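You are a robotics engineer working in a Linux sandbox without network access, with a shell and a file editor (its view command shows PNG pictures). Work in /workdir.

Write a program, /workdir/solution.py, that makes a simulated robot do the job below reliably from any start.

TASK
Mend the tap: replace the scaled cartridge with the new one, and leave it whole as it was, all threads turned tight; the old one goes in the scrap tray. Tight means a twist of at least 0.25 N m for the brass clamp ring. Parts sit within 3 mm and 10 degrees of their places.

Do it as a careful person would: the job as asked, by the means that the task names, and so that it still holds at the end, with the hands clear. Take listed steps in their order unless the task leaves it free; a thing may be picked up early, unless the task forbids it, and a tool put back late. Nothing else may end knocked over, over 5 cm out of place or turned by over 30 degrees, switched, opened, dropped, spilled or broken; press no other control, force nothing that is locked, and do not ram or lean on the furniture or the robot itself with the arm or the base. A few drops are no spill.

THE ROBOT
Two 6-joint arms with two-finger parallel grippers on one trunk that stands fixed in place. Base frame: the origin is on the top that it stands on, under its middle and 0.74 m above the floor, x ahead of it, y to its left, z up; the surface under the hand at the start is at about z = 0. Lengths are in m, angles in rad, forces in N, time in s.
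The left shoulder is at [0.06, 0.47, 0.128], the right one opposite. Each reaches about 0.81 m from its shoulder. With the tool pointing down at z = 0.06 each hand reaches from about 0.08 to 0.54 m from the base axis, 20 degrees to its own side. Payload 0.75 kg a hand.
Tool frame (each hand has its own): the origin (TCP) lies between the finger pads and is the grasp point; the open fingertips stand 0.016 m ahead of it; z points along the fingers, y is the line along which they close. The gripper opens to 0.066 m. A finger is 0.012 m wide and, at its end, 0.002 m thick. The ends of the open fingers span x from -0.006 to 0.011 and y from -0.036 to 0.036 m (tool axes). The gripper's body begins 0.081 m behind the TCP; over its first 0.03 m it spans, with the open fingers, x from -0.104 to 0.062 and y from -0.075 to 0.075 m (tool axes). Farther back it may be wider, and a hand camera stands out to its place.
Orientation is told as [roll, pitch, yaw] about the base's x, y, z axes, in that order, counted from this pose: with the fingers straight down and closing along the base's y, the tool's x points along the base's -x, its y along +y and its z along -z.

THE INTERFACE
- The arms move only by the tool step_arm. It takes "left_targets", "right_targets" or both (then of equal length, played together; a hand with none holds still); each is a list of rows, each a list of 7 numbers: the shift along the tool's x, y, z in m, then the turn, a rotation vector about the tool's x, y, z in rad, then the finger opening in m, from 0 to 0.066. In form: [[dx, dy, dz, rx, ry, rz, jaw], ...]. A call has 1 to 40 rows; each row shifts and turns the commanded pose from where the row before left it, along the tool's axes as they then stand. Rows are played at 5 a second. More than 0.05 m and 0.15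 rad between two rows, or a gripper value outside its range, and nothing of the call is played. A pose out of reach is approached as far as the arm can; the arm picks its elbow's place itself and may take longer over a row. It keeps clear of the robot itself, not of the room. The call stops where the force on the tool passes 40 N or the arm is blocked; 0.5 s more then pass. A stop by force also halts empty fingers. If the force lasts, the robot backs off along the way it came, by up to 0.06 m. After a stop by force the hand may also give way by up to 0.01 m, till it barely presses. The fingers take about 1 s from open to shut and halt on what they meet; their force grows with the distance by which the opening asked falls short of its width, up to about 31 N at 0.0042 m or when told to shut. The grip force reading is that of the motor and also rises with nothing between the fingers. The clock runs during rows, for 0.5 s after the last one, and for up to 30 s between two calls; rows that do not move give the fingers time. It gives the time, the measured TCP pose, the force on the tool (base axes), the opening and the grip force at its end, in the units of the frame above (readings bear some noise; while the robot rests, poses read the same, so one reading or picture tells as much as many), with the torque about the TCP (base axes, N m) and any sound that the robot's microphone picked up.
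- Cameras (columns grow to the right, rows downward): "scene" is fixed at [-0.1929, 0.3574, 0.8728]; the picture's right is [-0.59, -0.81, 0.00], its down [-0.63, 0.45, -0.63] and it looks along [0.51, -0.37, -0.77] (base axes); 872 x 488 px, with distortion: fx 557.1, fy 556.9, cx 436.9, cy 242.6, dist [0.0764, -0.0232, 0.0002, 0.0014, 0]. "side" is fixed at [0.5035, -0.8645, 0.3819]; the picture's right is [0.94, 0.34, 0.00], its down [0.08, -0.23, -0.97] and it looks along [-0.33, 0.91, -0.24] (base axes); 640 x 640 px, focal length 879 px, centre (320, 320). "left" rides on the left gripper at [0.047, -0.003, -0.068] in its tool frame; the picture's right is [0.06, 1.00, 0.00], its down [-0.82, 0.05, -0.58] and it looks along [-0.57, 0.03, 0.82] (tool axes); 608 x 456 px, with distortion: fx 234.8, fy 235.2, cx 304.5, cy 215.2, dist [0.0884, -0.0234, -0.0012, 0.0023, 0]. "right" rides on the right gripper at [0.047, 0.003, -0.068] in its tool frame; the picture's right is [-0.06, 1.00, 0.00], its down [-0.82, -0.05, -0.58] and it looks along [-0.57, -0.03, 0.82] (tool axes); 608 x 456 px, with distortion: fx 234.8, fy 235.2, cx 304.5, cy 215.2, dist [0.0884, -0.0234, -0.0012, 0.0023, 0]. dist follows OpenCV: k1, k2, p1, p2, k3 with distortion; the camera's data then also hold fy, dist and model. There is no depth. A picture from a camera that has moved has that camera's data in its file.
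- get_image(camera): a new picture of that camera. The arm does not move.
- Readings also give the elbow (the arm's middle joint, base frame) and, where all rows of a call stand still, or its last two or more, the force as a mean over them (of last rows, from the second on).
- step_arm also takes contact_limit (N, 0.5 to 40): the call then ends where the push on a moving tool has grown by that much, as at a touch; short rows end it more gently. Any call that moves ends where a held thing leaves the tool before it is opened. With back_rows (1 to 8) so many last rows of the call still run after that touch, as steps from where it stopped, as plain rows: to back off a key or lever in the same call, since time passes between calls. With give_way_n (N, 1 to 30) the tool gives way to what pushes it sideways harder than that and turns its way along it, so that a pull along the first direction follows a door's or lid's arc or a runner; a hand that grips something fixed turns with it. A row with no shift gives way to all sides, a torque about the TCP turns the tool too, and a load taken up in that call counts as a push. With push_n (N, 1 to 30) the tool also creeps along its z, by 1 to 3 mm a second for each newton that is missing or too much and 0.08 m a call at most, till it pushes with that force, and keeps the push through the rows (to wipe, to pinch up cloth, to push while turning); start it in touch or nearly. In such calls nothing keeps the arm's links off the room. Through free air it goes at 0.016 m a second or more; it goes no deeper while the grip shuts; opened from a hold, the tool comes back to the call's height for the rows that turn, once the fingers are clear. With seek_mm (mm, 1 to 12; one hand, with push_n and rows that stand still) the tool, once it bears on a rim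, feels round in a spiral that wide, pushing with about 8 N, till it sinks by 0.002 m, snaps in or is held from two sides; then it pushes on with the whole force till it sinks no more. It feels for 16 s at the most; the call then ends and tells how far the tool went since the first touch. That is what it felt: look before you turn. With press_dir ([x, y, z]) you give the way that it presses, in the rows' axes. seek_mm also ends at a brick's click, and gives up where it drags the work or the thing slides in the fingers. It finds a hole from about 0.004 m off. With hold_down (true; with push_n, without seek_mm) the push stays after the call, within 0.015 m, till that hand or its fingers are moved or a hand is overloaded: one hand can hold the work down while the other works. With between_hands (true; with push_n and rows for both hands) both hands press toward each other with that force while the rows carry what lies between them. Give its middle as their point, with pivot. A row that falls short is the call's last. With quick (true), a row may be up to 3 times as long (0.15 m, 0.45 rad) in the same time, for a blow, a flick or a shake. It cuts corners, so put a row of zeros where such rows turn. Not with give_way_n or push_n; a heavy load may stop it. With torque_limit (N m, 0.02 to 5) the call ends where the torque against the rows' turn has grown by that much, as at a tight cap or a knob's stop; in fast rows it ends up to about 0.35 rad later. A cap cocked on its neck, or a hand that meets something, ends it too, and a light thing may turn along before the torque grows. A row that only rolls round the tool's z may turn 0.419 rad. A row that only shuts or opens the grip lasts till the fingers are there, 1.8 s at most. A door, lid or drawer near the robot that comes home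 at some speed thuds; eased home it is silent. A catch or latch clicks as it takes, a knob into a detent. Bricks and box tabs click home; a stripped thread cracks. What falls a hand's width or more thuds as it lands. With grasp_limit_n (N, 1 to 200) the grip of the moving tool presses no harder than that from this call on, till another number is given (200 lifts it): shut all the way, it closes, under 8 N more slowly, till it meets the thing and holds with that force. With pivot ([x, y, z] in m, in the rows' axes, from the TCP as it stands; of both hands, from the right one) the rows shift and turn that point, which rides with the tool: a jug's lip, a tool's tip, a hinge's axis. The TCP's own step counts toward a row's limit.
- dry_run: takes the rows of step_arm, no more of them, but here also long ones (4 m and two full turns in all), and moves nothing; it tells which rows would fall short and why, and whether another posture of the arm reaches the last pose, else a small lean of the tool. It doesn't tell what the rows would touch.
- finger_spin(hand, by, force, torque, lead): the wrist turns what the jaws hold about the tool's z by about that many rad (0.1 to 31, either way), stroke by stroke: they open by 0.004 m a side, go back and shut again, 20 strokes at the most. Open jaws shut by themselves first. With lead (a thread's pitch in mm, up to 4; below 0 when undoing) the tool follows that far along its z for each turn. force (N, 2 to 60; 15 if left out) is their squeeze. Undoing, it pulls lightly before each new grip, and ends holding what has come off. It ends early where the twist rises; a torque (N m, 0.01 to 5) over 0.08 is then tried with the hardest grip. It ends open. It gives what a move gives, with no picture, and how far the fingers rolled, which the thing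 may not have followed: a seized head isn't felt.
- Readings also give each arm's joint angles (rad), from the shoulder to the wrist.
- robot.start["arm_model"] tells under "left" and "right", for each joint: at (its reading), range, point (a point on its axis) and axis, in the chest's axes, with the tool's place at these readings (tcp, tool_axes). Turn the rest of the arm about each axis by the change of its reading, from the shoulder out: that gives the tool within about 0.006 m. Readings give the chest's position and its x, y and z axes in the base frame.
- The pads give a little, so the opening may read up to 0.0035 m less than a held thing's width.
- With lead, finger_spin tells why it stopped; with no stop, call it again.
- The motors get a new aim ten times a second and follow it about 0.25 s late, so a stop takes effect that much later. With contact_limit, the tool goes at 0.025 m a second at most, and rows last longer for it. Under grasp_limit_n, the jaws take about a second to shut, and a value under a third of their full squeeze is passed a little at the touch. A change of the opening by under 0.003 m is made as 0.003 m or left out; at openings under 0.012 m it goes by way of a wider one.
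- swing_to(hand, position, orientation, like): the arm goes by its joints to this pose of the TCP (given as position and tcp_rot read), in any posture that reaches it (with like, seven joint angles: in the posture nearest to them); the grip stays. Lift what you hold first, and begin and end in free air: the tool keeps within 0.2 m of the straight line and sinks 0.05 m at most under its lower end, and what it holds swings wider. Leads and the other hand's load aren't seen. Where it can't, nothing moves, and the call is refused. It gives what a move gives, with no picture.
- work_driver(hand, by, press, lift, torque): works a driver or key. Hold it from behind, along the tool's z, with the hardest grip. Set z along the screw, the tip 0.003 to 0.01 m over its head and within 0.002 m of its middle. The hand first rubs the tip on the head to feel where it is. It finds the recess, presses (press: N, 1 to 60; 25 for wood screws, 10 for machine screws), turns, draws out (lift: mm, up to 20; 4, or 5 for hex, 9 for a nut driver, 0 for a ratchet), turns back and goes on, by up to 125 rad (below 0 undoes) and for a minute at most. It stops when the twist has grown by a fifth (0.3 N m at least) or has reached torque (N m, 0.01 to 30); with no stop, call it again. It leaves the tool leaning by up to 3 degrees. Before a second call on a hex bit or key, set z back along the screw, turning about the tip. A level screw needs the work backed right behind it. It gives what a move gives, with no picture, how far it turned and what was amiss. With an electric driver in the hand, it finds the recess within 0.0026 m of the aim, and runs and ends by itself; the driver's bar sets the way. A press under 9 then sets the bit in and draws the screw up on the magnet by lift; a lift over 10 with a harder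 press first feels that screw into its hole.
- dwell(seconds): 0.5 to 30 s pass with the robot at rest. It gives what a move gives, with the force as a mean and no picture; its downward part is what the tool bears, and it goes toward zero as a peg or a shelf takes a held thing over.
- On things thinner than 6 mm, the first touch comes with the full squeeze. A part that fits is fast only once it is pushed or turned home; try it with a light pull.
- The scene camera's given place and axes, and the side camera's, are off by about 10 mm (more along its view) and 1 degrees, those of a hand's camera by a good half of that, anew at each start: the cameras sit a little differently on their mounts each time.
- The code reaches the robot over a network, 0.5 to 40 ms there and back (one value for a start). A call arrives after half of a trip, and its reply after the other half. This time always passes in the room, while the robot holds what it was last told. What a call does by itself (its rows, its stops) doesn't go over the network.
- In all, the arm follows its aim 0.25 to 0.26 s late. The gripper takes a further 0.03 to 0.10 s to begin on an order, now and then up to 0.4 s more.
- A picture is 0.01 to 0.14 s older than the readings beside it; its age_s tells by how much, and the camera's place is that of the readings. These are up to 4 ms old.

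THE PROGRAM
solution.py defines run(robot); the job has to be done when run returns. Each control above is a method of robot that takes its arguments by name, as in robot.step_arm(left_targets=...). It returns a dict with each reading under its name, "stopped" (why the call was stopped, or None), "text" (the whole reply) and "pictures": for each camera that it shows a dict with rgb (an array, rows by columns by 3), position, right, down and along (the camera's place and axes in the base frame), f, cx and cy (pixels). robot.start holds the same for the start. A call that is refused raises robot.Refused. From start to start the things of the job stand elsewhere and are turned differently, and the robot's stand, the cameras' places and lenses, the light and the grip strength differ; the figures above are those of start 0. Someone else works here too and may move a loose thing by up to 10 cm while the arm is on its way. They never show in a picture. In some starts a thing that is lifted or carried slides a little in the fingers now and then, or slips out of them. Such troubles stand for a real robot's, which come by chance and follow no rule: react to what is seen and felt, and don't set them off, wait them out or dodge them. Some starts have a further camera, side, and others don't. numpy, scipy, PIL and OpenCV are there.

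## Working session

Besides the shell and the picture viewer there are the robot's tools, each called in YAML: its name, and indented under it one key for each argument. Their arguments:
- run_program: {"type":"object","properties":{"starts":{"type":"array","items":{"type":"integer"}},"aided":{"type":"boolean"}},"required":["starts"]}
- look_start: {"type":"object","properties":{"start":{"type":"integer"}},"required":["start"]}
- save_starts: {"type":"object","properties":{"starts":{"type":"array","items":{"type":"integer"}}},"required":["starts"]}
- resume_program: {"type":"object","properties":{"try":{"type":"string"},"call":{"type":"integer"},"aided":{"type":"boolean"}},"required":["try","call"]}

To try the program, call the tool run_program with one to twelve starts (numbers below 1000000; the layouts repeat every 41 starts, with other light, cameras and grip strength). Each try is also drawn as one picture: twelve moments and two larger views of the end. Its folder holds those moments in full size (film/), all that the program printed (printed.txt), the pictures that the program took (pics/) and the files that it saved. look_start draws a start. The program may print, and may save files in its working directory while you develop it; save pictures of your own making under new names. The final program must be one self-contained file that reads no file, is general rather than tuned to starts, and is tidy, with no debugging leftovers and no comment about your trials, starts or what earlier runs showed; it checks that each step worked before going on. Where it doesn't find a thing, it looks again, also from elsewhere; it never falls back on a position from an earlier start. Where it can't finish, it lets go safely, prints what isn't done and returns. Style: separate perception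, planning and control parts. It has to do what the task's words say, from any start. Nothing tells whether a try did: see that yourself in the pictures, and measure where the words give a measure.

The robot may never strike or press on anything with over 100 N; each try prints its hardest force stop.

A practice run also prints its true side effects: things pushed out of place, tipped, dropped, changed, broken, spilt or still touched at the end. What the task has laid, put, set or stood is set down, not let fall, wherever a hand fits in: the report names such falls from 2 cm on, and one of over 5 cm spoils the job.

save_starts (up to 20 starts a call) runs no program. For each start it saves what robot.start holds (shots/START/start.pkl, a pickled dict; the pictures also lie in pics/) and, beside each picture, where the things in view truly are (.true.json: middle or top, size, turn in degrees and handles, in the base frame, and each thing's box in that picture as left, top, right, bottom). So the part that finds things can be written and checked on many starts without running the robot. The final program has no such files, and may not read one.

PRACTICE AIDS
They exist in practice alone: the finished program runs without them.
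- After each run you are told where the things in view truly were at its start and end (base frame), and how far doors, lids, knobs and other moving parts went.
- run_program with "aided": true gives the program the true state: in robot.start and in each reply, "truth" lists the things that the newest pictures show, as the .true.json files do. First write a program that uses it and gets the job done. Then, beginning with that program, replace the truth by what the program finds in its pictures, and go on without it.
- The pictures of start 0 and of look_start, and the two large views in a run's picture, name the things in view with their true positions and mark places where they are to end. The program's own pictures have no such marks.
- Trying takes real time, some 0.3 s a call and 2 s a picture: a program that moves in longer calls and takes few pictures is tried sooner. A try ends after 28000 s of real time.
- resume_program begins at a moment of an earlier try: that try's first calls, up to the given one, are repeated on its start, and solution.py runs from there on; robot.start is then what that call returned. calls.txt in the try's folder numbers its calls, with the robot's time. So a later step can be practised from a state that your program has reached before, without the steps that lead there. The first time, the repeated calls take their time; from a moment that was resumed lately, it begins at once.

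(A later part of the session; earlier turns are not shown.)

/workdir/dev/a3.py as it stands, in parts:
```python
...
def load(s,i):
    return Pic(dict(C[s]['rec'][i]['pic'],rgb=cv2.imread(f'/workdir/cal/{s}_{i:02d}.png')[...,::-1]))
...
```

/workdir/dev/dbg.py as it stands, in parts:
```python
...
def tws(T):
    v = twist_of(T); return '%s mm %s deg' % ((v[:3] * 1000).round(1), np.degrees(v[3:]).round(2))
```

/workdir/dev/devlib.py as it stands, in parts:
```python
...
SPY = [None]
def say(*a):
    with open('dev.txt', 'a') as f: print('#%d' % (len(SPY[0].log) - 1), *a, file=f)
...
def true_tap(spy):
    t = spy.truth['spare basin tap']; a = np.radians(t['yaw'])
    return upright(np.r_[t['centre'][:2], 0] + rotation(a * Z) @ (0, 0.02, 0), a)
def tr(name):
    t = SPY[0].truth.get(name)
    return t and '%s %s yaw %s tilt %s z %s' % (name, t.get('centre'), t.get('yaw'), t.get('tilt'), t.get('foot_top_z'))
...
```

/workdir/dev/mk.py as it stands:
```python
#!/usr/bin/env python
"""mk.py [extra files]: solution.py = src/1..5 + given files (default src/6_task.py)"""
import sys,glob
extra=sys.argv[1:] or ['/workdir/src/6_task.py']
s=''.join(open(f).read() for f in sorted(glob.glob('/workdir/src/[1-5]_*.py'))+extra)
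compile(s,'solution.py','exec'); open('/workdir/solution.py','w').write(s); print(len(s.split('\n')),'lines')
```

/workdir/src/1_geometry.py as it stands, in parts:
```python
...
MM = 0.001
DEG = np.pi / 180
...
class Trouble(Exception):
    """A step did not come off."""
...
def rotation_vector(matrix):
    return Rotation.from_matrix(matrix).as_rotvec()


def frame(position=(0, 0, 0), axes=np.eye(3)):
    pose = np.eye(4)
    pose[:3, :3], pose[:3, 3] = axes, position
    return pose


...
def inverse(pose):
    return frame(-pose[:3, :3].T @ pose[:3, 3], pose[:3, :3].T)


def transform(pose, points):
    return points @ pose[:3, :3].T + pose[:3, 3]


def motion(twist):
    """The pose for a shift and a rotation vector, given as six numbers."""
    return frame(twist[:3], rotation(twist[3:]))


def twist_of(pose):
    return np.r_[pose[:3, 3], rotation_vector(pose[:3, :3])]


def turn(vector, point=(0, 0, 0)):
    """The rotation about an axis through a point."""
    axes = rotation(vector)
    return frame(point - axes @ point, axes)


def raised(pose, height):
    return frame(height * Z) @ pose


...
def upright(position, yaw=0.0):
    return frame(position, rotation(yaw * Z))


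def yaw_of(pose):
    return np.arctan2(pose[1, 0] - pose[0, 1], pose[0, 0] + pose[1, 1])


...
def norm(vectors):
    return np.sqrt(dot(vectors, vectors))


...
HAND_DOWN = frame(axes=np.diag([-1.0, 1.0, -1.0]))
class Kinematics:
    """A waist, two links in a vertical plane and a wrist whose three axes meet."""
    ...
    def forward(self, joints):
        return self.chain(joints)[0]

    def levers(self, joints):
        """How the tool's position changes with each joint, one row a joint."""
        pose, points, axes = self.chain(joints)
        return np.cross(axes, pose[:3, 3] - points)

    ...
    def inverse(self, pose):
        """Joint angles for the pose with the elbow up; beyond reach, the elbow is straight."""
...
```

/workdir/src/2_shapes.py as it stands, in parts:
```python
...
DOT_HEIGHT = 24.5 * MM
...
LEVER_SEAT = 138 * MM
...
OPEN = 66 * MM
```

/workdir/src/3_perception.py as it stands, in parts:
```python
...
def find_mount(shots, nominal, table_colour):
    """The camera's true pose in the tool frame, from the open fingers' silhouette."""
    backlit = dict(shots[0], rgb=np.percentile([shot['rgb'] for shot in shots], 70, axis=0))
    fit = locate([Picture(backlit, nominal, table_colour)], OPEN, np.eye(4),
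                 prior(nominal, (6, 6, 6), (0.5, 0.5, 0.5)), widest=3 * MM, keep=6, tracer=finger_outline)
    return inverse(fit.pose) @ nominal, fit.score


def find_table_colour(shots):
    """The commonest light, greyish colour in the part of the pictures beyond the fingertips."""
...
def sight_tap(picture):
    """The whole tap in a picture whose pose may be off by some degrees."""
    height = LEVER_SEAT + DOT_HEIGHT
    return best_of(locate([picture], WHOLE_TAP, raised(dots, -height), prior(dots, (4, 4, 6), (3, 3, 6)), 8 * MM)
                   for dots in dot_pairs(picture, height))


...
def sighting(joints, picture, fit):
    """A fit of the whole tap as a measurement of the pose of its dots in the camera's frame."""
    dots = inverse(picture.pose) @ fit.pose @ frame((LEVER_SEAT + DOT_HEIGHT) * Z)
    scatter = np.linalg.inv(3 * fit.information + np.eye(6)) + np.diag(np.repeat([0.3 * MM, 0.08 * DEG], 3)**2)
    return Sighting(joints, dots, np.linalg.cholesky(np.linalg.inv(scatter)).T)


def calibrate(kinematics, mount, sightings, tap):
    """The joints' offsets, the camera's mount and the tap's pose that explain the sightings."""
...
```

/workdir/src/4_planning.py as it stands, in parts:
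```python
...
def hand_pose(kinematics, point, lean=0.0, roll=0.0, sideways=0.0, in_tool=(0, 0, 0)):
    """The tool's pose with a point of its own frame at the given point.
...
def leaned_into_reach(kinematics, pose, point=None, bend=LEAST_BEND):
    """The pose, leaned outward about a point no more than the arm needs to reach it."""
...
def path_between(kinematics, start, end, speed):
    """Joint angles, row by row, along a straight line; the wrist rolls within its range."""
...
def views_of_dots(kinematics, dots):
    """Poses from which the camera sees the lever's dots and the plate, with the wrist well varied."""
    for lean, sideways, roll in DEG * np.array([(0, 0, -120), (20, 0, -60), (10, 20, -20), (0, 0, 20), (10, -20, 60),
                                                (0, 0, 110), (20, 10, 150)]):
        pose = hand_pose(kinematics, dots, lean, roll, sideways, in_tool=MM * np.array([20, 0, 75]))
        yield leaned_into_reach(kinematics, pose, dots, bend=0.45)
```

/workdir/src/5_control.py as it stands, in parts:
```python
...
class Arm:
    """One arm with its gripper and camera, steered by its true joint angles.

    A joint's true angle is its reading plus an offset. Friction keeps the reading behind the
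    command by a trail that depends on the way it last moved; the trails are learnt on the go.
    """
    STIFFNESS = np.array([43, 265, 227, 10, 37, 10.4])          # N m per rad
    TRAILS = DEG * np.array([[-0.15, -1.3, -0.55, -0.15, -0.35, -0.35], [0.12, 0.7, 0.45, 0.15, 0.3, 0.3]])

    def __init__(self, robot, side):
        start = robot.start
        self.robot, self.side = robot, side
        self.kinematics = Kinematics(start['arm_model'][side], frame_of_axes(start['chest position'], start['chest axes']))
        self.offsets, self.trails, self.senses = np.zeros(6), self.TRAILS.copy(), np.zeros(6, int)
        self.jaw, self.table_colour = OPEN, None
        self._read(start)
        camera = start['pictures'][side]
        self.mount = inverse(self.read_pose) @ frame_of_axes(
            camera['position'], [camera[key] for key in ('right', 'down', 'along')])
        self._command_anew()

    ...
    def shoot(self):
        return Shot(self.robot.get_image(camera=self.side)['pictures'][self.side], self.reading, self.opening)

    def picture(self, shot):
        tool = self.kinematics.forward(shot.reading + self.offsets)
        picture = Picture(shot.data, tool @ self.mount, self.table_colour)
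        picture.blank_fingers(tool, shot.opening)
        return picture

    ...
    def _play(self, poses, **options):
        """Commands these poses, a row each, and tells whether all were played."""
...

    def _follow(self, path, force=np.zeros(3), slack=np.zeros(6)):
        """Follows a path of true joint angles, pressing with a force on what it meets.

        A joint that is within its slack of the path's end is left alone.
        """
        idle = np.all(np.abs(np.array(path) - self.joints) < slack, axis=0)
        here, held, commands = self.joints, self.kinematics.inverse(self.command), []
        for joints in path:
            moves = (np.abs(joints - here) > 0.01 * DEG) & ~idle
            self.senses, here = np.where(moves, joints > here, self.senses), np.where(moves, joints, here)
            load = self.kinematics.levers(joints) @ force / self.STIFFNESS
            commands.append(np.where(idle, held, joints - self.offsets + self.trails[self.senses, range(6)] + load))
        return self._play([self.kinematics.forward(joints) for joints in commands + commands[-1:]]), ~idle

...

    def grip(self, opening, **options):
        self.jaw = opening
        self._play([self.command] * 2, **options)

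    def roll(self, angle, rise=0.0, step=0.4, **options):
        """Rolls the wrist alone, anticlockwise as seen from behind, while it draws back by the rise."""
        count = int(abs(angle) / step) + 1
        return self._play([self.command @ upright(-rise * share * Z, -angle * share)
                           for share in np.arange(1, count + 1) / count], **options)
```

```bash
cd /workdir; cat runs/012_start1/printed.txt | cut -c1-260 | tail -32; python - <<'E'
import glob,pickle,sys
for f in sorted(glob.glob('/workdir/src/[1]_*.py')): exec(compile(open(f).read(),f,'exec'))
np.set_printoptions(precision=2,suppress=True,linewidth=200)
L=pickle.load(open('runs/014_start37/log.pkl','rb')); st=L[0][2]
K=Kinematics(st['arm_model']['left'],frame(st['chest position']))
rp=lambda r: frame(r['left_position'],Rotation.from_euler('xyz',r['left_tcp_rot']).as_matrix()@HAND_DOWN[:3,:3])
prev=None
for i,(n,a,r) in enumerate(L[:76]):
    if n=='swing_to' and a['hand']=='left': C=frame(a['position'],Rotation.from_euler('xyz',a['orientation']).as_matrix()@HAND_DOWN[:3,:3])
    if n=='step_arm' and 'left_targets' in a:
        for row in a['left_targets']: C=C@motion(np.array(row[:6]))
        qc=np.degrees(K.inverse(C)); q=np.degrees(K.inverse(rp(r)))
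        if prev is not None and i>50: print(i,len(a['left_targets']),'dc',qc-prev[0],'dq',q-prev[1],'lag',qc-q)
        prev=qc,q
E
```

```text
roll 0.01    [ 0.12  0.09  0.08 -0.05  0.    0.06] lag [-0.09  0.3  -0.09  0.34 -0.22  0.16] dp [-0.2  1.6  1.8] [1.5, -2.0, 2.6]
roll -0.01   [ 0.09  0.08  0.11  0.   -0.02 -0.19] lag [-0.06  0.3  -0.11  0.29 -0.2  -0.16] dp [-0.2  1.6  1.7] [-0.9, 5.0, -1.4]
roll 0.05    [ 0.1   0.01  0.22 -0.   -0.16  2.45] lag [-0.07  0.38 -0.22  0.29 -0.06  0.06] dp [-0.2  1.6  1.7] [-2.4, 5.7, -2.5]
roll -0.05   [ 0.09  0.03  0.19  0.   -0.16  0.2 ] lag [-0.06  0.36 -0.19  0.29 -0.06 -0.56] dp [-0.1  1.5  1.7] [-2.2, 5.0, -0.5]
roll 0.2     [ 0.09  0.07  0.13 -0.   -0.09 10.52] lag [-0.07  0.32 -0.13  0.3  -0.13  0.58] dp [-0.1  1.5  1.7] [-0.2, 2.7, 0.6]
roll -0.2    [ 0.1   0.06  0.14 -0.   -0.26  0.44] lag [-0.07  0.33 -0.15  0.29  0.04 -0.79] dp [0.1 1.  1.7] [-0.2, -0.8, 2.4]
roll 0.4     [ 0.1   0.08  0.14 -0.09 -0.26 21.92] lag [-0.07  0.31 -0.14  0.4   0.03  0.64] dp [0.4 1.1 1.6] [0.7, 2.7, -0.3]
roll -0.4    [ 0.14  0.12  0.08 -0.11 -0.02  0.65] lag [-0.11  0.27 -0.08  0.4  -0.2  -1.  ] dp [-0.1  1.5  1.6] [-3.9, 8.7, -4.0]
joint 0      [ 0.14  0.12  0.08 -0.11 -0.02  0.65] lag [-0.11  0.27 -0.08  0.4  -0.2  -1.  ] dp [-0.1  1.5  1.6] [-3.9, 8.7, -4.0]
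0.13/0.06 0.51/-0.02 0.82/-0.03 1.12/-0.03 1.11/-0.32 0.71/-0.22 0.48/-0.29 0.27/-0.38 0.00/-0.41 -0.32/-0.39 -0.64/-0.37 -0.86/-0.45 -1.16/-0.45 -1.16/-0.15 -0.90/-0.11 -0.63/-0.08 -0.24/-0.17 -0.08/-0.03 
joint 1      [ 0.06  0.21 -0.04 -0.11 -0.17 -0.11] lag [-0.03  0.17  0.04  0.41 -0.05 -0.24] dp [0.9 0.8 1.5] [1.9, -0.7, 2.7]
0.03/0.59 0.35/0.72 0.91/0.62 1.13/0.84 1.27/0.26 1.27/-0.20 1.31/-0.69 1.27/-1.10 1.22/-1.49 1.22/-1.95 0.73/-1.91 -0.05/-1.57 -0.41/-1.67 -0.43/-1.19 -0.48/-0.70 -0.44/-0.29 -0.44/0.16 -0.42/0.59 
joint 2      [ 0.13 -0.2  -0.22  0.1  -0.09 -0.04] lag [-0.1   0.59  0.22  0.19 -0.12 -0.32] dp [-0.4  0.6  5.6] [-0.5, 3.0, 1.6]
0.05/0.47 0.09/0.73 0.46/0.66 1.20/0.22 1.15/-0.03 1.17/-0.35 0.74/-0.22 0.51/-0.29 -0.06/-0.02 -0.14/-0.24 -0.57/-0.11 -0.62/-0.36 -0.98/-0.30 -1.08/0.10 -1.05/0.37 -0.99/0.61 -0.54/0.46 -0.06/0.28 
joint 3      [ 0.15  0.67 -0.28 -0.23 -0.21 -0.21] lag [-0.12 -0.28  0.28  0.52 -0.   -0.15] dp [ 1.4 -0.8 -0.7] [3.8, -9.7, 5.9]
0.29/0.53 0.63/0.48 0.92/0.50 1.32/0.39 1.32/0.09 0.92/0.20 0.92/-0.10 0.40/0.11 0.00/0.21 0.00/-0.09 -0.40/0.02 -0.80/0.11 -1.26/0.27 -0.97/0.29 -0.97/0.59 -0.68/0.60 -0.28/0.49 0.01/0.51 
joint 4      [ 0.15  0.69 -0.33 -0.22  0.16 -0.33] lag [-0.12 -0.3   0.32  0.51 -0.37 -0.03] dp [ 0.9  0.2 -0.6] [1.0, -1.2, 2.5]
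-0.06/-0.02 0.48/-0.26 0.49/0.04 1.16/-0.34 1.20/-0.67 0.53/-0.30 0.27/-0.34 -0.01/-0.36 -0.37/-0.30 -0.49/-0.48 -0.73/-0.54 -1.25/-0.32 -1.41/-0.46 -1.41/-0.17 -1.29/0.01 -1.30/0.32 -0.75/0.08 -0.75/0.38 
end          [ 0.16  0.63 -0.09 -0.   -0.6  -0.3 ] lag [-0.13 -0.25  0.09  0.29  0.38 -0.06] dp [ 0.9 -1.8 -1.4] [1.8, -2.2, 0.5]
down         [ 0.14  0.59  0.54 -0.   -1.19 -0.31] lag [-0.11 -0.25  0.28  0.29  0.19 -0.04] dp [ 1.  -1.7 -0.4] [4.3, -8.9, 5.8]
down         [ 0.14  0.63  1.25  0.   -1.82 -0.31] lag [-0.11 -0.31  0.38  0.29  0.05 -0.04] dp [ 1.  -1.6 -0.4] [3.6, -7.8, 5.9]
down         [ 0.16  0.69  1.76 -0.05 -2.16 -0.29] lag [-0.13 -0.39  0.66  0.34 -0.39 -0.07] dp [ 0.8 -1.2  0.5] [4.5, -8.6, 5.8]
down         [ 0.14  0.65  2.58  0.   -3.17 -0.31] lag [-0.11 -0.36  0.62  0.29 -0.15 -0.05] dp [ 1.1 -1.8  0.5] [3.7, -7.7, 6.8]
down         [ 0.12  0.73  3.32  0.01 -3.76 -0.32] lag [-0.09 -0.44  0.64  0.28 -0.32 -0.04] dp [ 1.  -1.4  0. ] [3.4, -7.7, 7.2]
up           [ 0.12  0.62  3.49  0.01 -3.66 -0.32] lag [-0.09 -0.34 -0.3   0.28  0.34 -0.04] dp [ 0.5 -0.4 -4.1] [-0.9, 2.8, -3.5]
up           [ 0.14  0.65  3.07  0.01 -2.98 -0.3 ] lag [-0.11 -0.36 -0.65  0.28  0.43 -0.05] dp [ 0.   0.3 -6.1] [-4.1, 8.0, -7.6]
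up           [ 0.17  0.61  2.19  0.02 -2.06 -0.28] lag [-0.14 -0.3  -0.56  0.28  0.28 -0.08] dp [-0.3  0.4 -5.2] [-4.9, 9.0, -8.5]
up           [ 0.15  0.62  1.39  0.01 -1.33 -0.3 ] lag [-0.12 -0.28 -0.57  0.28  0.33 -0.05] dp [-0.1  0.3 -5.1] [-4.8, 9.8, -7.5]
up           [ 0.15  0.58  0.46  0.01 -0.47 -0.3 ] lag [-0.12 -0.19 -0.47  0.28  0.25 -0.05] dp [-0.1  0.3 -3.9] [-4.8, 10.5, -7.7]
up           [ 0.16  0.6  -0.32  0.01  0.17 -0.3 ] lag [-0.13 -0.16 -0.53  0.28  0.4  -0.05] dp [ 0. -0. -4.] [-5.4, 10.9, -9.2]
slow down    [ 0.13  0.61  3.    0.01 -3.32 -0.31] lag [-0.1  -0.32  0.19  0.28  0.   -0.04] dp [ 0.7 -0.9 -1.4] [4.6, -9.6, 6.0]
slow up      [ 0.23  0.79 -1.98 -0.09  2.56 -0.37] lag [-0.2  -0.16 -1.07  0.38  0.01  0.01] dp [-1.4  2.5 -6.7] [-8.8, 20.4, -15.2]
51 18 dc [ -2.16   2.02  -9.49   0.07   6.96 101.67] dq [ -1.81   2.09  -8.79  -0.07   6.67 101.74] lag [-0.29 -0.34 -0.61  0.16  0.1   0.11]
52 2 dc [-0.07 -1.98 -0.02  0.14  0.06  0.  ] dq [-0.23 -0.12 -0.03  0.19 -0.07  0.06] lag [-0.13 -2.2  -0.59  0.11  0.22  0.05]
53 2 dc [ 0.35  1.92  0.01 -0.1   0.13 -0.35] dq [ 0.31 -0.    0.13 -0.1  -0.06 -0.09] lag [-0.09 -0.27 -0.72  0.11  0.41 -0.2 ]
54 2 dc [-0.19  0.06  0.01  0.05  0.19  0.  ] dq [ 0.02  0.    0.03 -0.03  0.01  0.07] lag [-0.29 -0.22 -0.74  0.19  0.59 -0.27]
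55 2 dc [-0.17  0.06 -0.15  0.09  0.17 -0.04] dq [-0.31  0.01 -0.    0.39  0.49 -0.41] lag [-0.15 -0.17 -0.89 -0.11  0.27  0.09]
56 4 dc [ 0.21  0.09  3.65 -0.09 -3.63  0.31] dq [ 0.08  0.08  2.91 -0.16 -3.22  0.55] lag [-0.02 -0.16 -0.15 -0.04 -0.14 -0.14]
57 8 dc [ -2.    -4.08   1.77  -0.18   0.52 -39.61] dq [ -1.69  -1.88   1.47  -0.36   0.44 -39.4 ] lag [-0.34 -2.37  0.15  0.15 -0.05 -0.35]
58 2 dc [-0.19 -0.17  0.3  -0.07 -0.4  -0.45] dq [-0.32 -0.26  0.47  0.02 -0.2  -0.44] lag [-0.21 -2.28 -0.02  0.06 -0.26 -0.36]
59 2 dc [ 0.31  2.21 -1.04  0.17 -0.12 -0.  ] dq [-0.04  0.02 -0.11  0.07 -0.46 -0.52] lag [ 0.15 -0.1  -0.95  0.17  0.08  0.16]
60 2 dc [ 0.17  0.07 -0.06  0.11  0.2   0.21] dq [ 0.15  0.12 -0.16  0.12  0.05  0.15] lag [ 0.16 -0.15 -0.85  0.15  0.23  0.23]
61 2 dc [ 0.   -2.18  0.93  0.    0.29  0.37] dq [ 0.11 -0.2   0.42  0.08  0.39  0.52] lag [ 0.05 -2.14 -0.35  0.07  0.13  0.07]
62 4 dc [-0.36  2.31  2.29 -0.02 -2.96 -0.59] dq [-0.25  0.36  1.87  0.1  -2.68 -0.35] lag [-0.06 -0.19  0.08 -0.05 -0.15 -0.17]
63 13 dc [  0.45   3.07  -7.53  -0.26   3.95 -72.75] dq [  0.34   3.18  -6.93  -0.28   3.82 -72.57] lag [ 0.06 -0.3  -0.53 -0.03 -0.01 -0.35]
64 2 dc [-0.22 -1.95  0.93 -0.   -0.28 -0.18] dq [-0.01 -0.02 -0.02 -0.17  0.18 -0.41] lag [-0.15 -2.22  0.42  0.14 -0.47 -0.12]
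65 2 dc [-0.1  -0.09  0.34  0.21 -0.32  0.42] dq [-0.1  -0.03  0.47  0.07 -0.36  0.06] lag [-0.15 -2.29  0.29  0.27 -0.44  0.24]
66 2 dc [ 0.   -0.06 -0.95  0.12  0.    0.17] dq [ 0.02 -0.02 -0.03  0.08 -0.03  0.24] lag [-0.16 -2.33 -0.63  0.31 -0.41  0.17]
67 2 dc [ 0.   -0.04 -0.11  0.04  0.46  0.  ] dq [ 0.   -0.09  0.    0.06 -0.02  0.  ] lag [-0.16 -2.28 -0.74  0.3   0.08  0.17]
68 4 dc [ 0.    2.16  3.61 -0.34 -3.24 -0.37] dq [-0.07  0.03  3.1  -0.04 -3.38 -0.04] lag [-0.09 -0.15 -0.24 -0.01  0.22 -0.16]
69 8 dc [ 1.51 -4.05 -0.49  0.36  2.07 41.11] dq [ 1.24 -1.98 -0.05  0.35  2.01 40.46] lag [ 0.17 -2.22 -0.69  0.    0.27  0.49]
70 2 dc [ 0.12  2.13  0.5  -0.3   0.2   0.32] dq [ 0.36  0.08  0.03 -0.4   0.14  1.02] lag [-0.06 -0.16 -0.21  0.1   0.33 -0.22]
71 2 dc [-0.27  0.    0.03  0.01  0.06 -0.65] dq [-0.04  0.01  0.19 -0.03  0.04 -0.56] lag [-0.29 -0.17 -0.37  0.13  0.35 -0.31]
72 2 dc [-0.19 -2.07 -0.48  0.13  0.   -0.14] dq [-0.19 -0.12  0.12 -0.01  0.06 -0.19] lag [-0.29 -2.12 -0.97  0.27  0.29 -0.26]
73 2 dc [ 0.    2.06 -0.28  0.13  0.   -0.  ] dq [-0.06  0.01 -0.01  0.14 -0.09 -0.07] lag [-0.23 -0.08 -1.24  0.26  0.38 -0.19]
74 4 dc [ 0.22  0.27  3.2  -0.01 -2.91  0.09] dq [ 0.01  0.11  2.39  0.08 -2.83  0.04] lag [-0.02  0.09 -0.43  0.18  0.3  -0.13]
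75 3 dc [  0.    -0.04 -10.32  -0.     9.59   0.01] dq [  0.08   0.33 -10.28  -0.09   9.82   0.1 ] lag [-0.1  -0.28 -0.47  0.26  0.08 -0.22]
```

```bash
cd /workdir; for f in e3 e4 e6 e7; do echo "## $f"; cut -c1-220 dev/$f.py; done; cut -c1-200 runs/009_start0/printed.txt | head -30
```

```text
## e3
def run(robot):
    x = X(robot)
    h = 'left'
    x.cmd[h] = (x.cmd[h][0] + np.array([0.0006, -0.0028, 0]), ex(np.radians([-0.43, 0.39, 0])) @ x.cmd[h][1])
    c = np.array([0.245, 0.105, 0]); yaw = np.radians(15)
    R = Rz(yaw) @ R0
    Z = np.array([0, 0, 1.])
    x.settle(h, c + 0.16 * Z, R); x.show(h, 'above'); x.pic(h)
    x.settle(h, c + 0.122 * Z, R); x.show(h, 'at'); x.pic(h)
    x.go(h, jaw=0.0, still=2); x.show(h, 'grip'); x.pic(h)
    for i in range(3):
        x.rel(h, 0.005 * Z, step=0.003); x.show(h, 'pull')
    x.pic('side'); x.tshow('chrome dome', 'spare basin tap')
    x.rel(h, -0.015 * Z, step=0.003); x.show(h, 'back')
    for i in range(10):
        x.go(h, R=Rz(0.1) @ x.cmd[h][1]); x.show(h, 'turn'); x.txt()
    x.pic(h); x.tshow('chrome dome', 'spare basin tap')
    x.save()
## e4
def run(robot):
    x = X(robot)
    h = 'left'
    x.jaw[h] = 0.0
    x.cmd[h] = (x.cmd[h][0] + np.array([0.0004, 0.0004, -0.0044]), ex(np.radians([0, 0.24, 0.75])) @ x.cmd[h][1])
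    c = np.array([0.245, 0.105, 0]); yaw = np.radians(15)
    R = Rz(yaw) @ R0
    Z = np.array([0, 0, 1.])
    x.go(h, R=R)
    x.go(h, c + 0.21 * Z, step=0.005); x.show(h, 'lifted'); x.pic(h); x.pic('side')
    P = np.array([0.16, 0.26, 0])
    x.go(h, P + 0.21 * Z)
    x.go(h, P + 0.04 * Z)
    x.go(h, P + 0.014 * Z, step=0.004); x.show(h, 'down')
    x.go(h, jaw=0.066, still=2); x.pic(h)
    x.go(h, P + 0.1 * Z); x.pic(h)
    x.go(h, P + 0.21 * Z)
    x.settle(h, c + 0.2 * Z, R); x.pic(h); x.pic('side')
    x.settle(h, c + 0.16 * Z, R); x.show(h, 'above'); x.pic(h)
    x.settle(h, c + 0.12 * Z, R); x.show(h, 'at'); x.pic(h)
    x.go(h, jaw=0.0, still=2); x.show(h, 'grip'); x.pic(h)
    for i in range(12):
        x.go(h, R=Rz(0.05) @ x.cmd[h][1]); x.show(h, 'turn')
    x.pic(h); x.tshow('brass clamp ring', 'spare basin tap')
    for k in range(2):
        x.go(h, R=Rz(1.2) @ x.cmd[h][1]); x.show(h, 'turn')
        x.pic(h); x.tshow('brass clamp ring', 'spare basin tap')
    x.save()
## e6
def run(robot):
    x = X(robot)
    h = 'left'
    x.jaw[h] = 0.0
    x.cmd[h] = (x.cmd[h][0] - np.array([0.0054, -0.0016, -0.0016]), ex(-np.radians([0.24, -0.92, -0.39])) @ x.cmd[h][1])
    Z = np.array([0, 0, 1.])
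    x.rel(h, [0.005, 0, 0.08], step=0.005); x.pic(h)
    x.roll(h, np.radians(-80))
    R = Rz(np.radians(18)) @ R0
    P = np.array([0.16, 0.34, 0])
    x.go(h, P + 0.21 * Z, R)
    x.go(h, P + 0.04 * Z)
    x.go(h, P + 0.010 * Z, step=0.004); x.show(h, 'down')
    x.go(h, jaw=0.066, still=2); x.pic(h)
    x.go(h, P + 0.1 * Z); x.pic(h)
    x.go(h, P + 0.21 * Z)
    x.pic('side'); x.tshow('scaled cartridge', 'spare basin tap', 'brass clamp ring')
    c = np.array(x.truth['scaled cartridge']['centre']); c[2] = 0
    x.settle(h, c + 0.18 * Z, R); x.pic(h); x.pic('side')
    x.settle(h, c + 0.128 * Z, R); x.show(h, 'at'); x.pic(h)
    x.go(h, jaw=0.0, still=2); x.show(h, 'grip'); x.pic(h)
    for i in range(12):
        x.rel(h, 0.005 * Z, step=0.003); x.show(h, 'pull')
    x.pic(h); x.pic('side'); x.tshow('scaled cartridge', 'spare basin tap')
    x.save()
## e7
def run(robot):
    x = X(robot)
    Z = np.array([0, 0, 1.])
    c = np.array(x.truth['chrome dome']['centre']); c[2] = 0
    sh = {'left': np.array([0.06, 0.47, 0]), 'right': np.array([0.06, -0.47, 0])}
    rng = np.random.default_rng(1)
    first = [True]
    def tryg(h, p, R):
        rows = x.rows(h, np.array(p), R, x.jaw[h], 0.14, 0.4)
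        t0 = time.time()
        r = robot.dry_run(**{h + '_targets': rows})
        bad = 'short' in r['text'] and 'no row' not in r['text']
        if first[0] or bad: print('DRY', round(time.time() - t0, 2), {k: v for k, v in r.items() if k not in ('truth', 'text')})
        first[0] = False
        if bad: return False
        x.go(h, p, R, step=0.04, turn=0.14, still=1); x.pic(h)
        return True
    def home(h):
        sg = 1 if h == 'left' else -1
        x.go(h, [0.3, sg * 0.36, 0.28], Rz(-sg * 0.4) @ R0)
    home('left'); home('right')
    for h in ('left', 'right'):
        sg = 1 if h == 'left' else -1
        for j in (0.066, 0.045, 0.025, 0.0):
            x.go(h, jaw=j, still=2); x.pic(h)
        x.go(h, jaw=0.066)
        d = c - sh[h]; az = np.arctan2(d[1], d[0]); dist = np.linalg.norm(d); u = d / dist; v = np.cross(Z, u)
        print(h, 'dist', dist)
        back = max(0, dist - 0.50)
        for z in (0.2,):
            for a in (0, 60, 120, 165, 100, 30, -30, -90, -150):
                tryg(h, c - back * u + z * Z, Rz(az + np.radians(a)) @ R0)
            x.go(h, R=Rz(az - 1.0) @ R0)
        for k in range(14):
            p = c - (back + rng.uniform(0.0, 0.12)) * u + rng.uniform(-0.04, 0.08) * sg * v + rng.uniform(0.21, 0.26) * Z
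            dd = c - p
            R = ex(v * rng.uniform(-0.5, 0.1)) @ ex(u * rng.uniform(-0.25, 0.25)) @ Rz(az + rng.uniform(-0.6, 0.6)) @ R0
            tryg(h, p, R)
        for (dx, dy) in ((0.0, 0.2), (0.08, 0.19), (-0.03, 0.25), (0.03, 0.3)):
            for z in (0.16, 0.11):
                p = c + np.array([dx, sg * dy, z]); p[0] = min(p[0], 0.32)
                dd = c - p
                tryg(h, p, Rz(np.arctan2(dd[1], dd[0]) + sg * 0.7) @ R0)
        x.rel(h, 0.1 * Z)
        home(h)
    r = x.call('swing_to', hand='left', position=[0.3, 0.3, 0.25], orientation=[0, 0, -1.0]); x.txt()
    x.cmd['left'] = (np.array([0.3, 0.3, 0.25]), Rz(-1.0) @ R0); x.show('left', 'swing')
    x.go('left', still=2); x.show('left', 'still')
    x.save()
turn           t=99.2 p=[0.2438 0.1046 0.1183] rpy=[ 0.52 -0.17 98.72] dp=[-0.2 -0.1  0.2] dr=[ 0.26  0.01 -0.79] F=[-2.8, 5.5, 1.9] M=[-0.41, 0.4, -0.03] w=0.0502 g=31.1 stop=None
back           t=104.1 p=[0.2451 0.1044 0.1182] rpy=[  0.11  -0.11 139.92] dp=[ 1.1 -0.3  0.1] dr=[ 0.17 -0.36  0.41] F=[-1.7, 4.5, 0.4] M=[-0.22, -0.19, 0.01] w=0.066 g=0.0 stop=None
grip           t=105.5 p=[0.2438 0.1038 0.1182] rpy=[  0.4   -0.17 139.17] dp=[-0.2 -0.9  0.1] dr=[-0.01 -0.14 -0.34] F=[0.8, -1.6, 4.3] M=[-0.07, 0.5, 0.03] w=0.0487 g=30.7 stop=None
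turn           t=106.8 p=[0.2437 0.1039 0.1183] rpy=[  -0.17   -0.4  -141.69] dp=[-0.3 -0.8 -0.3] dr=[ 0.06 -0.11 -1.2 ] F=[-2.5, 4.9, -0.4] M=[-0.2, 0.07, -0.04] w=0.0487 g=30.7 stop=None
    {'name': 'brass clamp ring', 'centre': [0.245, 0.105, 0.113], 'size': [0.051, 0.051, 0.024], 'yaw': 87.0, 'tilt': 0, 'foot_top_z': [0.101, 0.125]}
turn           t=108.2 p=[0.2435 0.1037 0.1184] rpy=[ -0.29   0.11 -61.76] dp=[-0.5 -1.  -0.7] dr=[ 0.14 -0.22 -1.28] F=[-3.7, 7.2, -1.4] M=[-0.52, 0.28, -0.13] w=0.0486 g=30.6 stop=None
    {'name': 'brass clamp ring', 'centre': [0.245, 0.105, 0.114], 'size': [0.051, 0.051, 0.024], 'yaw': 167.0, 'tilt': 0, 'foot_top_z': [0.102, 0.126]}
turn           t=109.5 p=[0.2436 0.1036 0.1187] rpy=[ 0.    0.29 18.39] dp=[-0.4 -1.1 -0.9] dr=[ 0.08 -0.26 -1.12] F=[-1.7, 2.9, 0.4] M=[-0.47, 0.05, -0.04] w=0.0486 g=30.9 stop=None
    {'name': 'brass clamp ring', 'centre': [0.245, 0.105, 0.114], 'size': [0.051, 0.051, 0.024], 'yaw': -113.0, 'tilt': 0, 'foot_top_z': [0.102, 0.126]}
turn           t=111.0 p=[0.2441 0.1035 0.1187] rpy=[ 0.4   0.   98.72] dp=[ 0.1 -1.2 -1.4] dr=[ 0.11 -0.13 -0.79] F=[1.1, -0.8, 1.2] M=[-0.11, 0.62, -0.04] w=0.0486 g=30.6 stop=None
    {'name': 'brass clamp ring', 'centre': [0.245, 0.105, 0.114], 'size': [0.051, 0.051, 0.024], 'yaw': -33.0, 'tilt': 0, 'foot_top_z': [0.102, 0.126]}
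pull           t=112.2 p=[0.2449 0.106  0.1191] rpy=[ 0.23 -0.63 99.24] dp=[ 0.9  1.3 -9. ] dr=[ 0.76 -0.2  -0.28] F=[-4.4, 8.8, -12.3] M=[-0.49, -0.02, 0.05] w=0.0486 g=30.7 stop=None
    {'name': 'brass clamp ring', 'centre': [0.246, 0.107, 0.114], 'size': [0.051, 0.051, 0.024], 'yaw': -33.0, 'tilt': 0, 'foot_top_z': [0.102, 0.126]}
    {'name': 'spare basin tap', 'centre': [0.227, 0.102, 0.055], 'size': [0.16, 0.19, 0.11], 'yaw': -73.0, 'tilt': 0, 'foot_top_z': [0.0, 0.11]}
unpull         t=113.4 p=[0.2449 0.1062 0.119 ] rpy=[ 0.23 -0.69 99.29] dp=[ 0.9  1.5 -1.1] dr=[ 0.82 -0.19 -0.22] F=[3.9, -5.4, 6.3] M=[0.39, 0.48, -0.02] w=0.0486 g=30.4 stop=None
back           t=117.9 p=[0.245  0.1056 0.1189] rpy=[ -0.23  -0.52 139.92] dp=[ 1.   0.9 -1.2] dr=[ 0.69 -0.28  0.4 ] F=[-0.9, 2.8, 0.5] M=[0.24, 0.15, 0.01] w=0.0656 g=0.1 stop=None
grip           t=119.3 p=[0.2453 0.1057 0.1189] rpy=[ -0.23  -0.52 139.52] dp=[ 1.3  1.  -1.2] dr=[ 0.69 -0.28  0.  ] F=[-1.4, 3.6, 1.8] M=[0.04, 0.03, -0.03] w=0.0496 g=30.7 stop=None
turn           t=120.6 p=[0.2456 0.1066 0.119 ] rpy=[  -0.69    0.11 -141.81] dp=[ 1.6  1.9 -1.6] dr=[ 0.78 -0.19 -1.32] F=[1.1, 0.4, 7.6] M=[-0.02, -0.15, -0.11] w=0.0494 g=30.4 stop=None
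    {'name': 'brass clamp ring', 'centre': [0.246, 0.108, 0.115], 'size': [0.051, 0.051, 0.024], 'yaw': 47.0, 'tilt': 0, 'foot_top_z': [0.103, 0.127]}
turn           t=122.0 p=[0.2446 0.1072 0.1188] rpy=[ -0.11   0.92 -61.59] dp=[ 0.6  2.5 -2.3] dr=[ 0.92  0.02 -1.11] F=[1.7, -2.0, 7.1] M=[0.24, 0.27, -0.08] w=0.0493 g=30.2 stop=None
    {'name': 'brass clamp ring', 'centre': [0.246, 0.108, 0.115], 'size': [0.051, 0.051, 0.024], 'yaw': 128.0, 'tilt': 0, 'foot_top_z': [0.103, 0.127]}
turn           t=123.3 p=[0.2439 0.106  0.1188] rpy=[ 0.8   0.29 18.28] dp=[-0.1  1.3 -2.8] dr=[ 0.84  0.   -1.24] F=[-2.4, 3.1, -1.3] M=[0.49, 0.3, -0.11] w=0.0493 g=29.7 stop=None
    {'name': 'brass clamp ring', 'centre': [0.246, 0.108, 0.115], 'size': [0.051, 0.051, 0.024], 'yaw': -152.0, 'tilt': 0, 'foot_top_z': [0.103, 0.127]}
turn           t=124.7 p=[0.2447 0.1052 0.1194] rpy=[ 0.29 -0.4  98.26] dp=[ 0.7  0.5 -2.7] dr=[ 0.53 -0.18 -1.25] F=[-0.2, 2.2, -2.9] M=[0.12, 0.46, -0.11] w=0.049 g=29.7 stop=None
    {'name': 'brass clamp ring', 'centre': [0.246, 0.108, 0.116], 'size': [0.051, 0.051, 0.024], 'yaw': -71.0, 'tilt': 0, 'foot_top_z': [0.104, 0.128]}
pull           t=125.9 p=[0.2455 0.1066 0.1197] rpy=[ 0.4  -1.03 99.06] dp=[  1.5   1.9 -10.4] dr=[ 1.13  0.03 -0.45] F=[-4.8, 10.7, -16.5] M=[-0.48, -0.1, 0.01] w=0.049 g=28.8 stop=None
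    {'name': 'brass clamp ring', 'centre': [0.247, 0.109, 0.116], 'size': [0.051, 0.051, 0.024], 'yaw': -69.0, 'tilt': 0, 'foot_top_z': [0.104, 0.128]}
    {'name': 'spare basin tap', 'centre': [0.228, 0.103, 0.055], 'size': [0.16, 0.19, 0.11], 'yaw': -72.0, 'tilt': 0, 'foot_top_z': [0.0, 0.11]}
unpull         t=127.1 p=[0.2455 0.1066 0.1196] rpy=[ 0.4  -1.09 99.12] dp=[ 1.5  1.9 -2.5] dr=[ 1.19  0.04 -0.39] F=[2.2, -3.3, 7.0] M=[0.46, 0.3, -0.05] w=0.049 g=29.1 stop=None
back           t=131.6 p=[0.246  0.1046 0.1191] rpy=[  0.    -0.52 140.09] dp=[ 2.  -0.1 -3. ] dr=[ 0.52 -0.13  0.58] F=[0.6, 0.4, -1.0] M=[-0.19, -0.14, 0.01] w=0.0659 g=0.0 stop=None
```

```bash
cd /workdir; python - <<'E'
s=open('src/5_control.py').read()
s=s.replace('''    A joint's true angle is its reading plus an offset. Friction keeps the reading behind the
    command by a trail that depends on the way it last moved; the trails are learnt on the go.
    """
    STIFFNESS = np.array([43, 265, 227, 10, 37, 10.4])          # N m per rad
    TRAILS = DEG * np.array([[-0.15, -1.3, -0.55, -0.15, -0.35, -0.35], [0.12, 0.7, 0.45, 0.15, 0.3, 0.3]])
''','''    A joint's true angle is its reading plus an offset. The command has to lead the reading by a
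    bias, which bears the weight, and by a trail in the way the joint moves, which overcomes its
    friction. Both are learnt on the go.
    """
    STIFFNESS = np.array([43, 265, 227, 10, 37, 10.4])          # N m per rad
    TRAILS = DEG * np.array([0.13, 1.0, 0.45, 0.12, 0.3, 0.3])
''')
s=s.replace("self.offsets, self.trails, self.senses = np.zeros(6), self.TRAILS.copy(), np.zeros(6, int)","self.offsets, self.biases, self.trails = np.zeros(6), np.zeros(6), self.TRAILS")
a=s.index("    def _follow("); b=s.index("    def grip(")
s=s[:a]+'''    def _follow(self, path, force=np.zeros(3), slack=0.25 * MM):
        """Follows a path of true joint angles, pressing with a force on what it meets.

        A joint with no more to do than the slack is left to its friction. Gives the way each
        joint was last driven, or None if the arm was stopped.
        """
        least = slack / np.maximum(norm(self.kinematics.levers(path[-1])), 0.08)
        idle = np.all(np.abs(np.array(path) - self.joints) < least, axis=0)
        here, senses, commands = self.joints, np.zeros(6), []
        for joints in path:
            joints = np.where(idle, self.joints, joints)
            moves = np.abs(joints - here) > 0.2 * least
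            senses, here = np.where(moves, np.sign(joints - here), senses), np.where(moves, joints, here)
            load = self.kinematics.levers(joints) @ force / self.STIFFNESS
            commands.append(self.kinematics.forward(joints - self.offsets + self.biases + senses * self.trails + load))
        return senses if self._play(commands + commands[-1:]) else None

    def move(self, pose, speed=0.15, **options):
        """Goes straight to the pose through free air."""
        senses = self._follow(path_between(self.kinematics, self.joints, self.kinematics.inverse(pose), speed), **options)
        if senses is None:
            raise Trouble(f'the {self.side} arm was stopped on its way')
        surprise = self.kinematics.inverse(self.command) - self.reading - self.biases - senses * self.trails
        surprise = np.clip(surprise * np.abs(senses), -DEG, DEG)
        self.biases = self.biases + 0.5 * surprise
        self.trails = np.clip(self.trails + 0.15 * senses * surprise, 0.3 * self.TRAILS, 2 * self.TRAILS)

    def settle(self, pose, speed=0.1, within=0.6 * MM, tries=6):
        """Goes to the pose through free air and corrects till it is there."""
        for _ in range(tries):
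            self.move(pose, speed, slack=0.7 * within)
            miss = twist_of(inverse(pose) @ self.pose) * [1, 1, 0.5, 0.08, 0.08, 0.04]
            if norm(miss[:3]) < within and norm(miss[3:]) < within:
                return

    def press(self, pose, force=np.zeros(3), speed=0.03):
        """Goes toward the pose and ends up pressing with the force, if something is in the way."""
        self._follow(path_between(self.kinematics, self.joints, self.kinematics.inverse(pose), speed), force)

    def relax(self):
        """Stops pressing and leaves all joints to their friction."""
        self._follow([self.joints])

'''+s[b:]
open('src/5_control.py','w').write(s)
E
cat >> dev/devlib.py <<'E'
def quick_calib(spy, arm):
    tap = true_tap(spy); dots = transform(tap, (LEVER_SEAT + DOT_HEIGHT) * Z); shots = []
    for k, pose in enumerate(views_of_dots(arm.kinematics, dots)):
        if k == 0: arm.move(leaned_into_reach(arm.kinematics, raised(pose, 0.06)))
        arm.move(pose); shots.append(arm.shoot())
    arm.table_colour = find_table_colour([s.data for s in shots]); nominal = arm.mount
    arm.mount, score = find_mount([s.data for s in shots], nominal, arm.table_colour); S = []; sc = []
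    for shot in shots:
        p = arm.picture(shot); f = sight_tap(p); sc.append(round(float(f.score), 2))
        if f.score > 0.5: S.append(sighting(shot.reading, p, f))
    arm.offsets, arm.mount, tap, n = calibrate(arm.kinematics, arm.mount, S, tap)
    say(arm.side, 'mount', round(score, 2), sc, 'offsets', np.degrees(arm.offsets).round(2), 'tap err', tws(inverse(true_tap(spy)) @ tap), n)
    return tap
def keep_pic(arm, name, **extra):
    shot = arm.shoot(); n = len(SPY[0].log) - 1
    pickle.dump(dict(shot=tuple(shot), tool=arm.pose, mount=arm.mount, colour=arm.table_colour, truth=dict(SPY[0].truth), **extra), open('%03d_%s.pkl' % (n, name), 'wb'))
    return shot
E
cat > dev/f2.py <<'E'

def experiment(spy):
    side = 'left' if true_tap(spy)[1, 3] > 0 else 'right'; sg = 1 if side == 'left' else -1
    A, B = Arm(spy, side), Arm(spy, 'left' if sg < 0 else 'right'); K = A.kinematics
    B.move(hand_pose(B.kinematics, np.array([0.27, -sg * 0.45, 0.32])))
    tap = quick_calib(spy, A); T = [tap]
    def at(z, yaw=0, x=0):
        return T[0] @ upright(z * Z, yaw * DEG) @ HAND_DOWN @ frame((-x, 0, 0))
    def best_yaw(opts): return min(opts, key=lambda y: abs(K.inverse(at(0.15, y))[5]))
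    def st(tag, ref):
        d = A.pose @ inverse(ref); p = T[0][:3, :3].T @ (A.pose[:3, 3] - ref[:3, 3])
        say('  %-12s' % tag, (p * 1000).round(1), np.degrees(T[0][:3, :3].T @ rotation_vector(d[:3, :3])).round(1), 'w', A.opening, 'Fz', spy.last[side + '_ft_force'][2])
    def retap():
        new = true_tap(spy); d = new @ inverse(TT[0]); 
        if norm(twist_of(inverse(TT[0]) @ new)[:2]) > 0.0016 or abs(yaw_of(d)) > 0.02:
            say('TAP MOVED', tws(inverse(TT[0]) @ new)); T[0] = T[0] @ inverse(TT[0]) @ new; TT[0] = new
    TT = [true_tap(spy)]
    def pull(name, G, clear):
        for F in (0, 3, 6, 9, 12, 16, 20, 25):
            A.press(raised(G, A.pose[2, 3] - G[2, 3] + 0.002), F * Z); st('pull %d' % F, G)
            if A.pose[2, 3] - G[2, 3] > 0.006: break
        keep_pic(A, 'pulled', tap=T[0]); say('   ', tr(name), '|', tr('spare basin tap'))
        A.press(raised(G, clear)); A.settle(raised(G, clear)); keep_pic(A, 'lifted', tap=T[0]); say('   ', tr(name), '|', tr('spare basin tap')); retap()
    def insert(name, G, depth, off=(0, 0, 0), tilt=(0, 0, 0)):
        G2 = frame(T[0][:3, :3] @ np.multiply(off, MM)) @ turn(T[0][:3, :3] @ np.multiply(tilt, DEG), G[:3, 3] - 0.03 * Z) @ G
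        A.settle(raised(G2, depth + 0.004)); st('over %s%s' % (off, tilt), G)
        A.press(raised(G2, depth - 0.004)); st('in', G)
        F = 0
        for k in range(10):
            h = A.pose[2, 3] - G[2, 3]
            A.press(raised(G2, max(h - 0.005, -0.002)), -F * Z); st('in F%d' % F, G)
            if h - (A.pose[2, 3] - G[2, 3]) < 0.0012:
                F += 6
                if F > 18 or (h < 0.001 and F > 6): break
        A.relax(); keep_pic(A, 'inserted', tap=T[0]); say('   ', tr(name))
    def take(name, G):
        say(name); A.settle(raised(G, 0.05)); keep_pic(A, 'above', tap=T[0]); A.settle(G); st('at', G); keep_pic(A, 'at', tap=T[0]); A.relax(); A.grip(0); st('gripped', G); keep_pic(A, 'gripped', tap=T[0])
    def park(G, xy, drop):
        A.move(leaned_into_reach(K, raised(G, 0.23 - G[2, 3]))); P = hand_pose(K, np.array([xy[0], sg * xy[1], G[2, 3] - drop]))
        A.move(raised(P, 0.21 - P[2, 3])); A.move(raised(P, 0.02)); A.press(raised(P, -0.002)); A.relax(); keep_pic(A, 'down'); A.grip(OPEN); A.move(raised(P, 0.05)); keep_pic(A, 'parked'); A.move(raised(P, 0.21 - P[2, 3]))
    y = best_yaw((90, -90)); G = at(0.158, y, 0.002); take('chrome lever', G); G = A.pose; pull('chrome lever', G, 0.03)
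    for off in ((0, 0, 0), (1.5, 0, 0)):
        insert('chrome lever', G, 0.014, off); pull('chrome lever', G, 0.03)
    park(G, (0.10, 0.20), 0.138)
    y = best_yaw((0, 90, 180, -90)); G = at(0.122, y, 0.002); take('chrome dome', G); G = A.pose; pull('chrome dome', G, 0.065)
    for off in ((0, 0, 0), (2, 0, 0)):
        insert('chrome dome', G, 0.028, off); pull('chrome dome', G, 0.065)
    park(G, (0.30, 0.52), 0.098)
    c = T[0][:3, 3] + 0.122 * Z
    G = hand_pose(K, c, roll=-162 * DEG); take('brass clamp ring', G)
    def lag(): return np.degrees(K.inverse(A.command) - A.reading)[5].round(2)
    for k in range(6): A.roll(2 * DEG); say('  undo', lag(), spy.last[side + '_moment'][2])
    A.roll(312 * DEG, 0.0013); st('stroke', A.pose); keep_pic(A, 'ring'); say('   ', tr('brass clamp ring'), '|', tr('spare basin tap'))
    for k in range(3):
        A.grip(0.060); A.roll(-324 * DEG); A.settle(hand_pose(K, c + 0.0013 * (k + 1) * Z, roll=-162 * DEG)); A.relax(); A.grip(0)
        A.roll(324 * DEG, 0.0013); st('stroke', hand_pose(K, c, roll=162 * DEG)); keep_pic(A, 'ring'); say('   ', tr('brass clamp ring'), '|', tr('spare basin tap'))
    G = A.pose; pull('brass clamp ring', G, 0.06)
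    # thread it on again
    A.settle(raised(G, 0.008)); A.press(raised(G, -0.002)); A.press(raised(G, A.pose[2, 3] - G[2, 3] - 0.001), -4 * Z); st('on', G); done = False
    for k in range(5):
        for j in range(4):
            A.roll(-81 * DEG, -0.00034, step=0.1, torque_limit=0.25); say('  do up', k, j, 'z %.1f' % ((A.pose[2, 3] - 0.122) * 1000), lag(), spy.last[side + '_moment'][2], np.degrees(A.reading[5]).round(1))
            if spy.last['stopped']: done = True; break
        keep_pic(A, 'ring'); say('   ', tr('brass clamp ring'), '|', tr('spare basin tap'))
        if done: break
        A.relax(); A.grip(0.060); A.roll(324 * DEG); A.settle(hand_pose(K, c + 0.0013 * (3 - k) * Z, roll=162 * DEG)); A.relax(); A.grip(0); A.press(raised(A.pose, -0.001), -3 * Z)
    for k in range(8): A.roll(-1.5 * DEG); say('  tighten', lag(), spy.last[side + '_moment'][2], np.degrees(A.reading[5]).round(1))
    keep_pic(A, 'ring'); say('   ', tr('brass clamp ring'), '|', tr('spare basin tap')); A.relax(); A.grip(OPEN)
E
python dev/mk.py dev/dbg.py dev/devlib.py dev/f2.py; python - <<'E'
import json,glob
for s in range(41):
    T={}
    for f in glob.glob(f'/workdir/shots/{s}/pics/*.true.json'):
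        for t in json.load(open(f))['things']: T[t['name']]=t
    c=T.get('new cartridge',{}); print(s,T['chrome dome']['centre'][:2],T['chrome dome']['yaw'],c.get('centre'),c.get('tilt'),end=' | ' if s%2==0 else '\n')
E
```

```text
938 lines
0 [0.245, 0.105] -75.0 [0.302, 0.354, 0.042] 0 | 1 [0.269, 0.043] -47.0 [0.302, 0.287, 0.042] 0
2 [0.21, 0.039] -76.0 [0.3, 0.222, 0.042] 0 | 3 [0.238, 0.041] -114.0 [0.151, 0.339, 0.017] 90
4 [0.258, 0.034] -59.0 [0.209, 0.283, 0.034] 0 | 5 [0.2, 0.008] -91.0 [0.148, 0.183, 0.018] 90
6 [0.195, 0.067] -157.0 [0.237, 0.453, 0.034] 0 | 7 [0.209, 0.012] -154.0 [0.186, 0.257, 0.034] 0
8 [0.318, -0.003] -38.0 [0.349, 0.225, 0.042] 0 | 9 [0.254, 0.095] -62.0 [0.376, 0.266, 0.034] 0
10 [0.207, 0.067] -61.0 [0.378, 0.311, 0.034] 0 | 11 [0.192, -0.066] -98.0 [0.127, 0.16, 0.034] 0
12 [0.314, 0.008] -68.0 [0.159, 0.338, 0.018] 90 | 13 [0.224, -0.032] -69.0 [0.315, 0.203, 0.034] 0
14 [0.308, -0.053] -132.0 [0.259, 0.317, 0.042] 0 | 15 [0.217, -0.054] -69.0 [0.336, 0.177, 0.037] 14
16 [0.263, 0.062] -107.0 [0.133, 0.253, 0.034] 0 | 17 [0.246, 0.017] -66.0 [0.269, 0.257, 0.042] 0
18 [0.195, -0.028] -75.0 [0.2, 0.321, 0.016] 90 | 19 [0.258, 0.038] -67.0 [0.214, 0.365, 0.042] 0
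20 [0.214, -0.019] -55.0 [0.102, 0.332, 0.034] 0 | 21 [0.308, -0.015] -94.0 [0.261, 0.332, 0.042] 0
22 [0.196, -0.008] -85.0 [0.257, 0.26, 0.042] 0 | 23 [0.209, -0.026] -51.0 [0.312, 0.292, 0.019] 90
24 [0.288, -0.012] -113.0 [0.297, 0.227, 0.042] 0 | 25 [0.274, 0.095] -83.0 [0.183, 0.33, 0.042] 0
26 [0.208, 0.069] -59.0 [0.188, 0.309, 0.037] 15 | 27 [0.222, 0.023] -76.0 [0.177, 0.351, 0.034] 0
28 [0.251, 0.027] -60.0 [0.265, 0.344, 0.042] 0 | 29 [0.208, -0.012] -57.0 [0.326, 0.302, 0.019] 90
30 [0.222, 0.031] -113.0 [0.394, 0.215, 0.037] 15 | 31 [0.201, 0.027] -56.0 [0.218, 0.225, 0.018] 90
32 [0.338, 0.053] -100.0 [0.357, 0.22, 0.034] 0 | 33 [0.211, 0.066] -132.0 [0.335, 0.247, 0.034] 0
34 [0.289, -0.072] -62.0 [0.31, 0.298, 0.042] 0 | 35 [0.205, 0.034] -72.0 [0.337, 0.149, 0.034] 0
36 [0.21, -0.086] -142.0 [0.277, 0.297, 0.042] 0 | 37 [0.334, 0.143] -90.0 [0.221, 0.409, 0.034] 0
38 [0.26, -0.043] -121.0 [0.327, 0.361, 0.019] 90 | 39 [0.206, 0.041] -111.0 [0.321, 0.342, 0.042] 0
40 [0.28, -0.046] -82.0 [0.341, 0.27, 0.042] 0 | 
```

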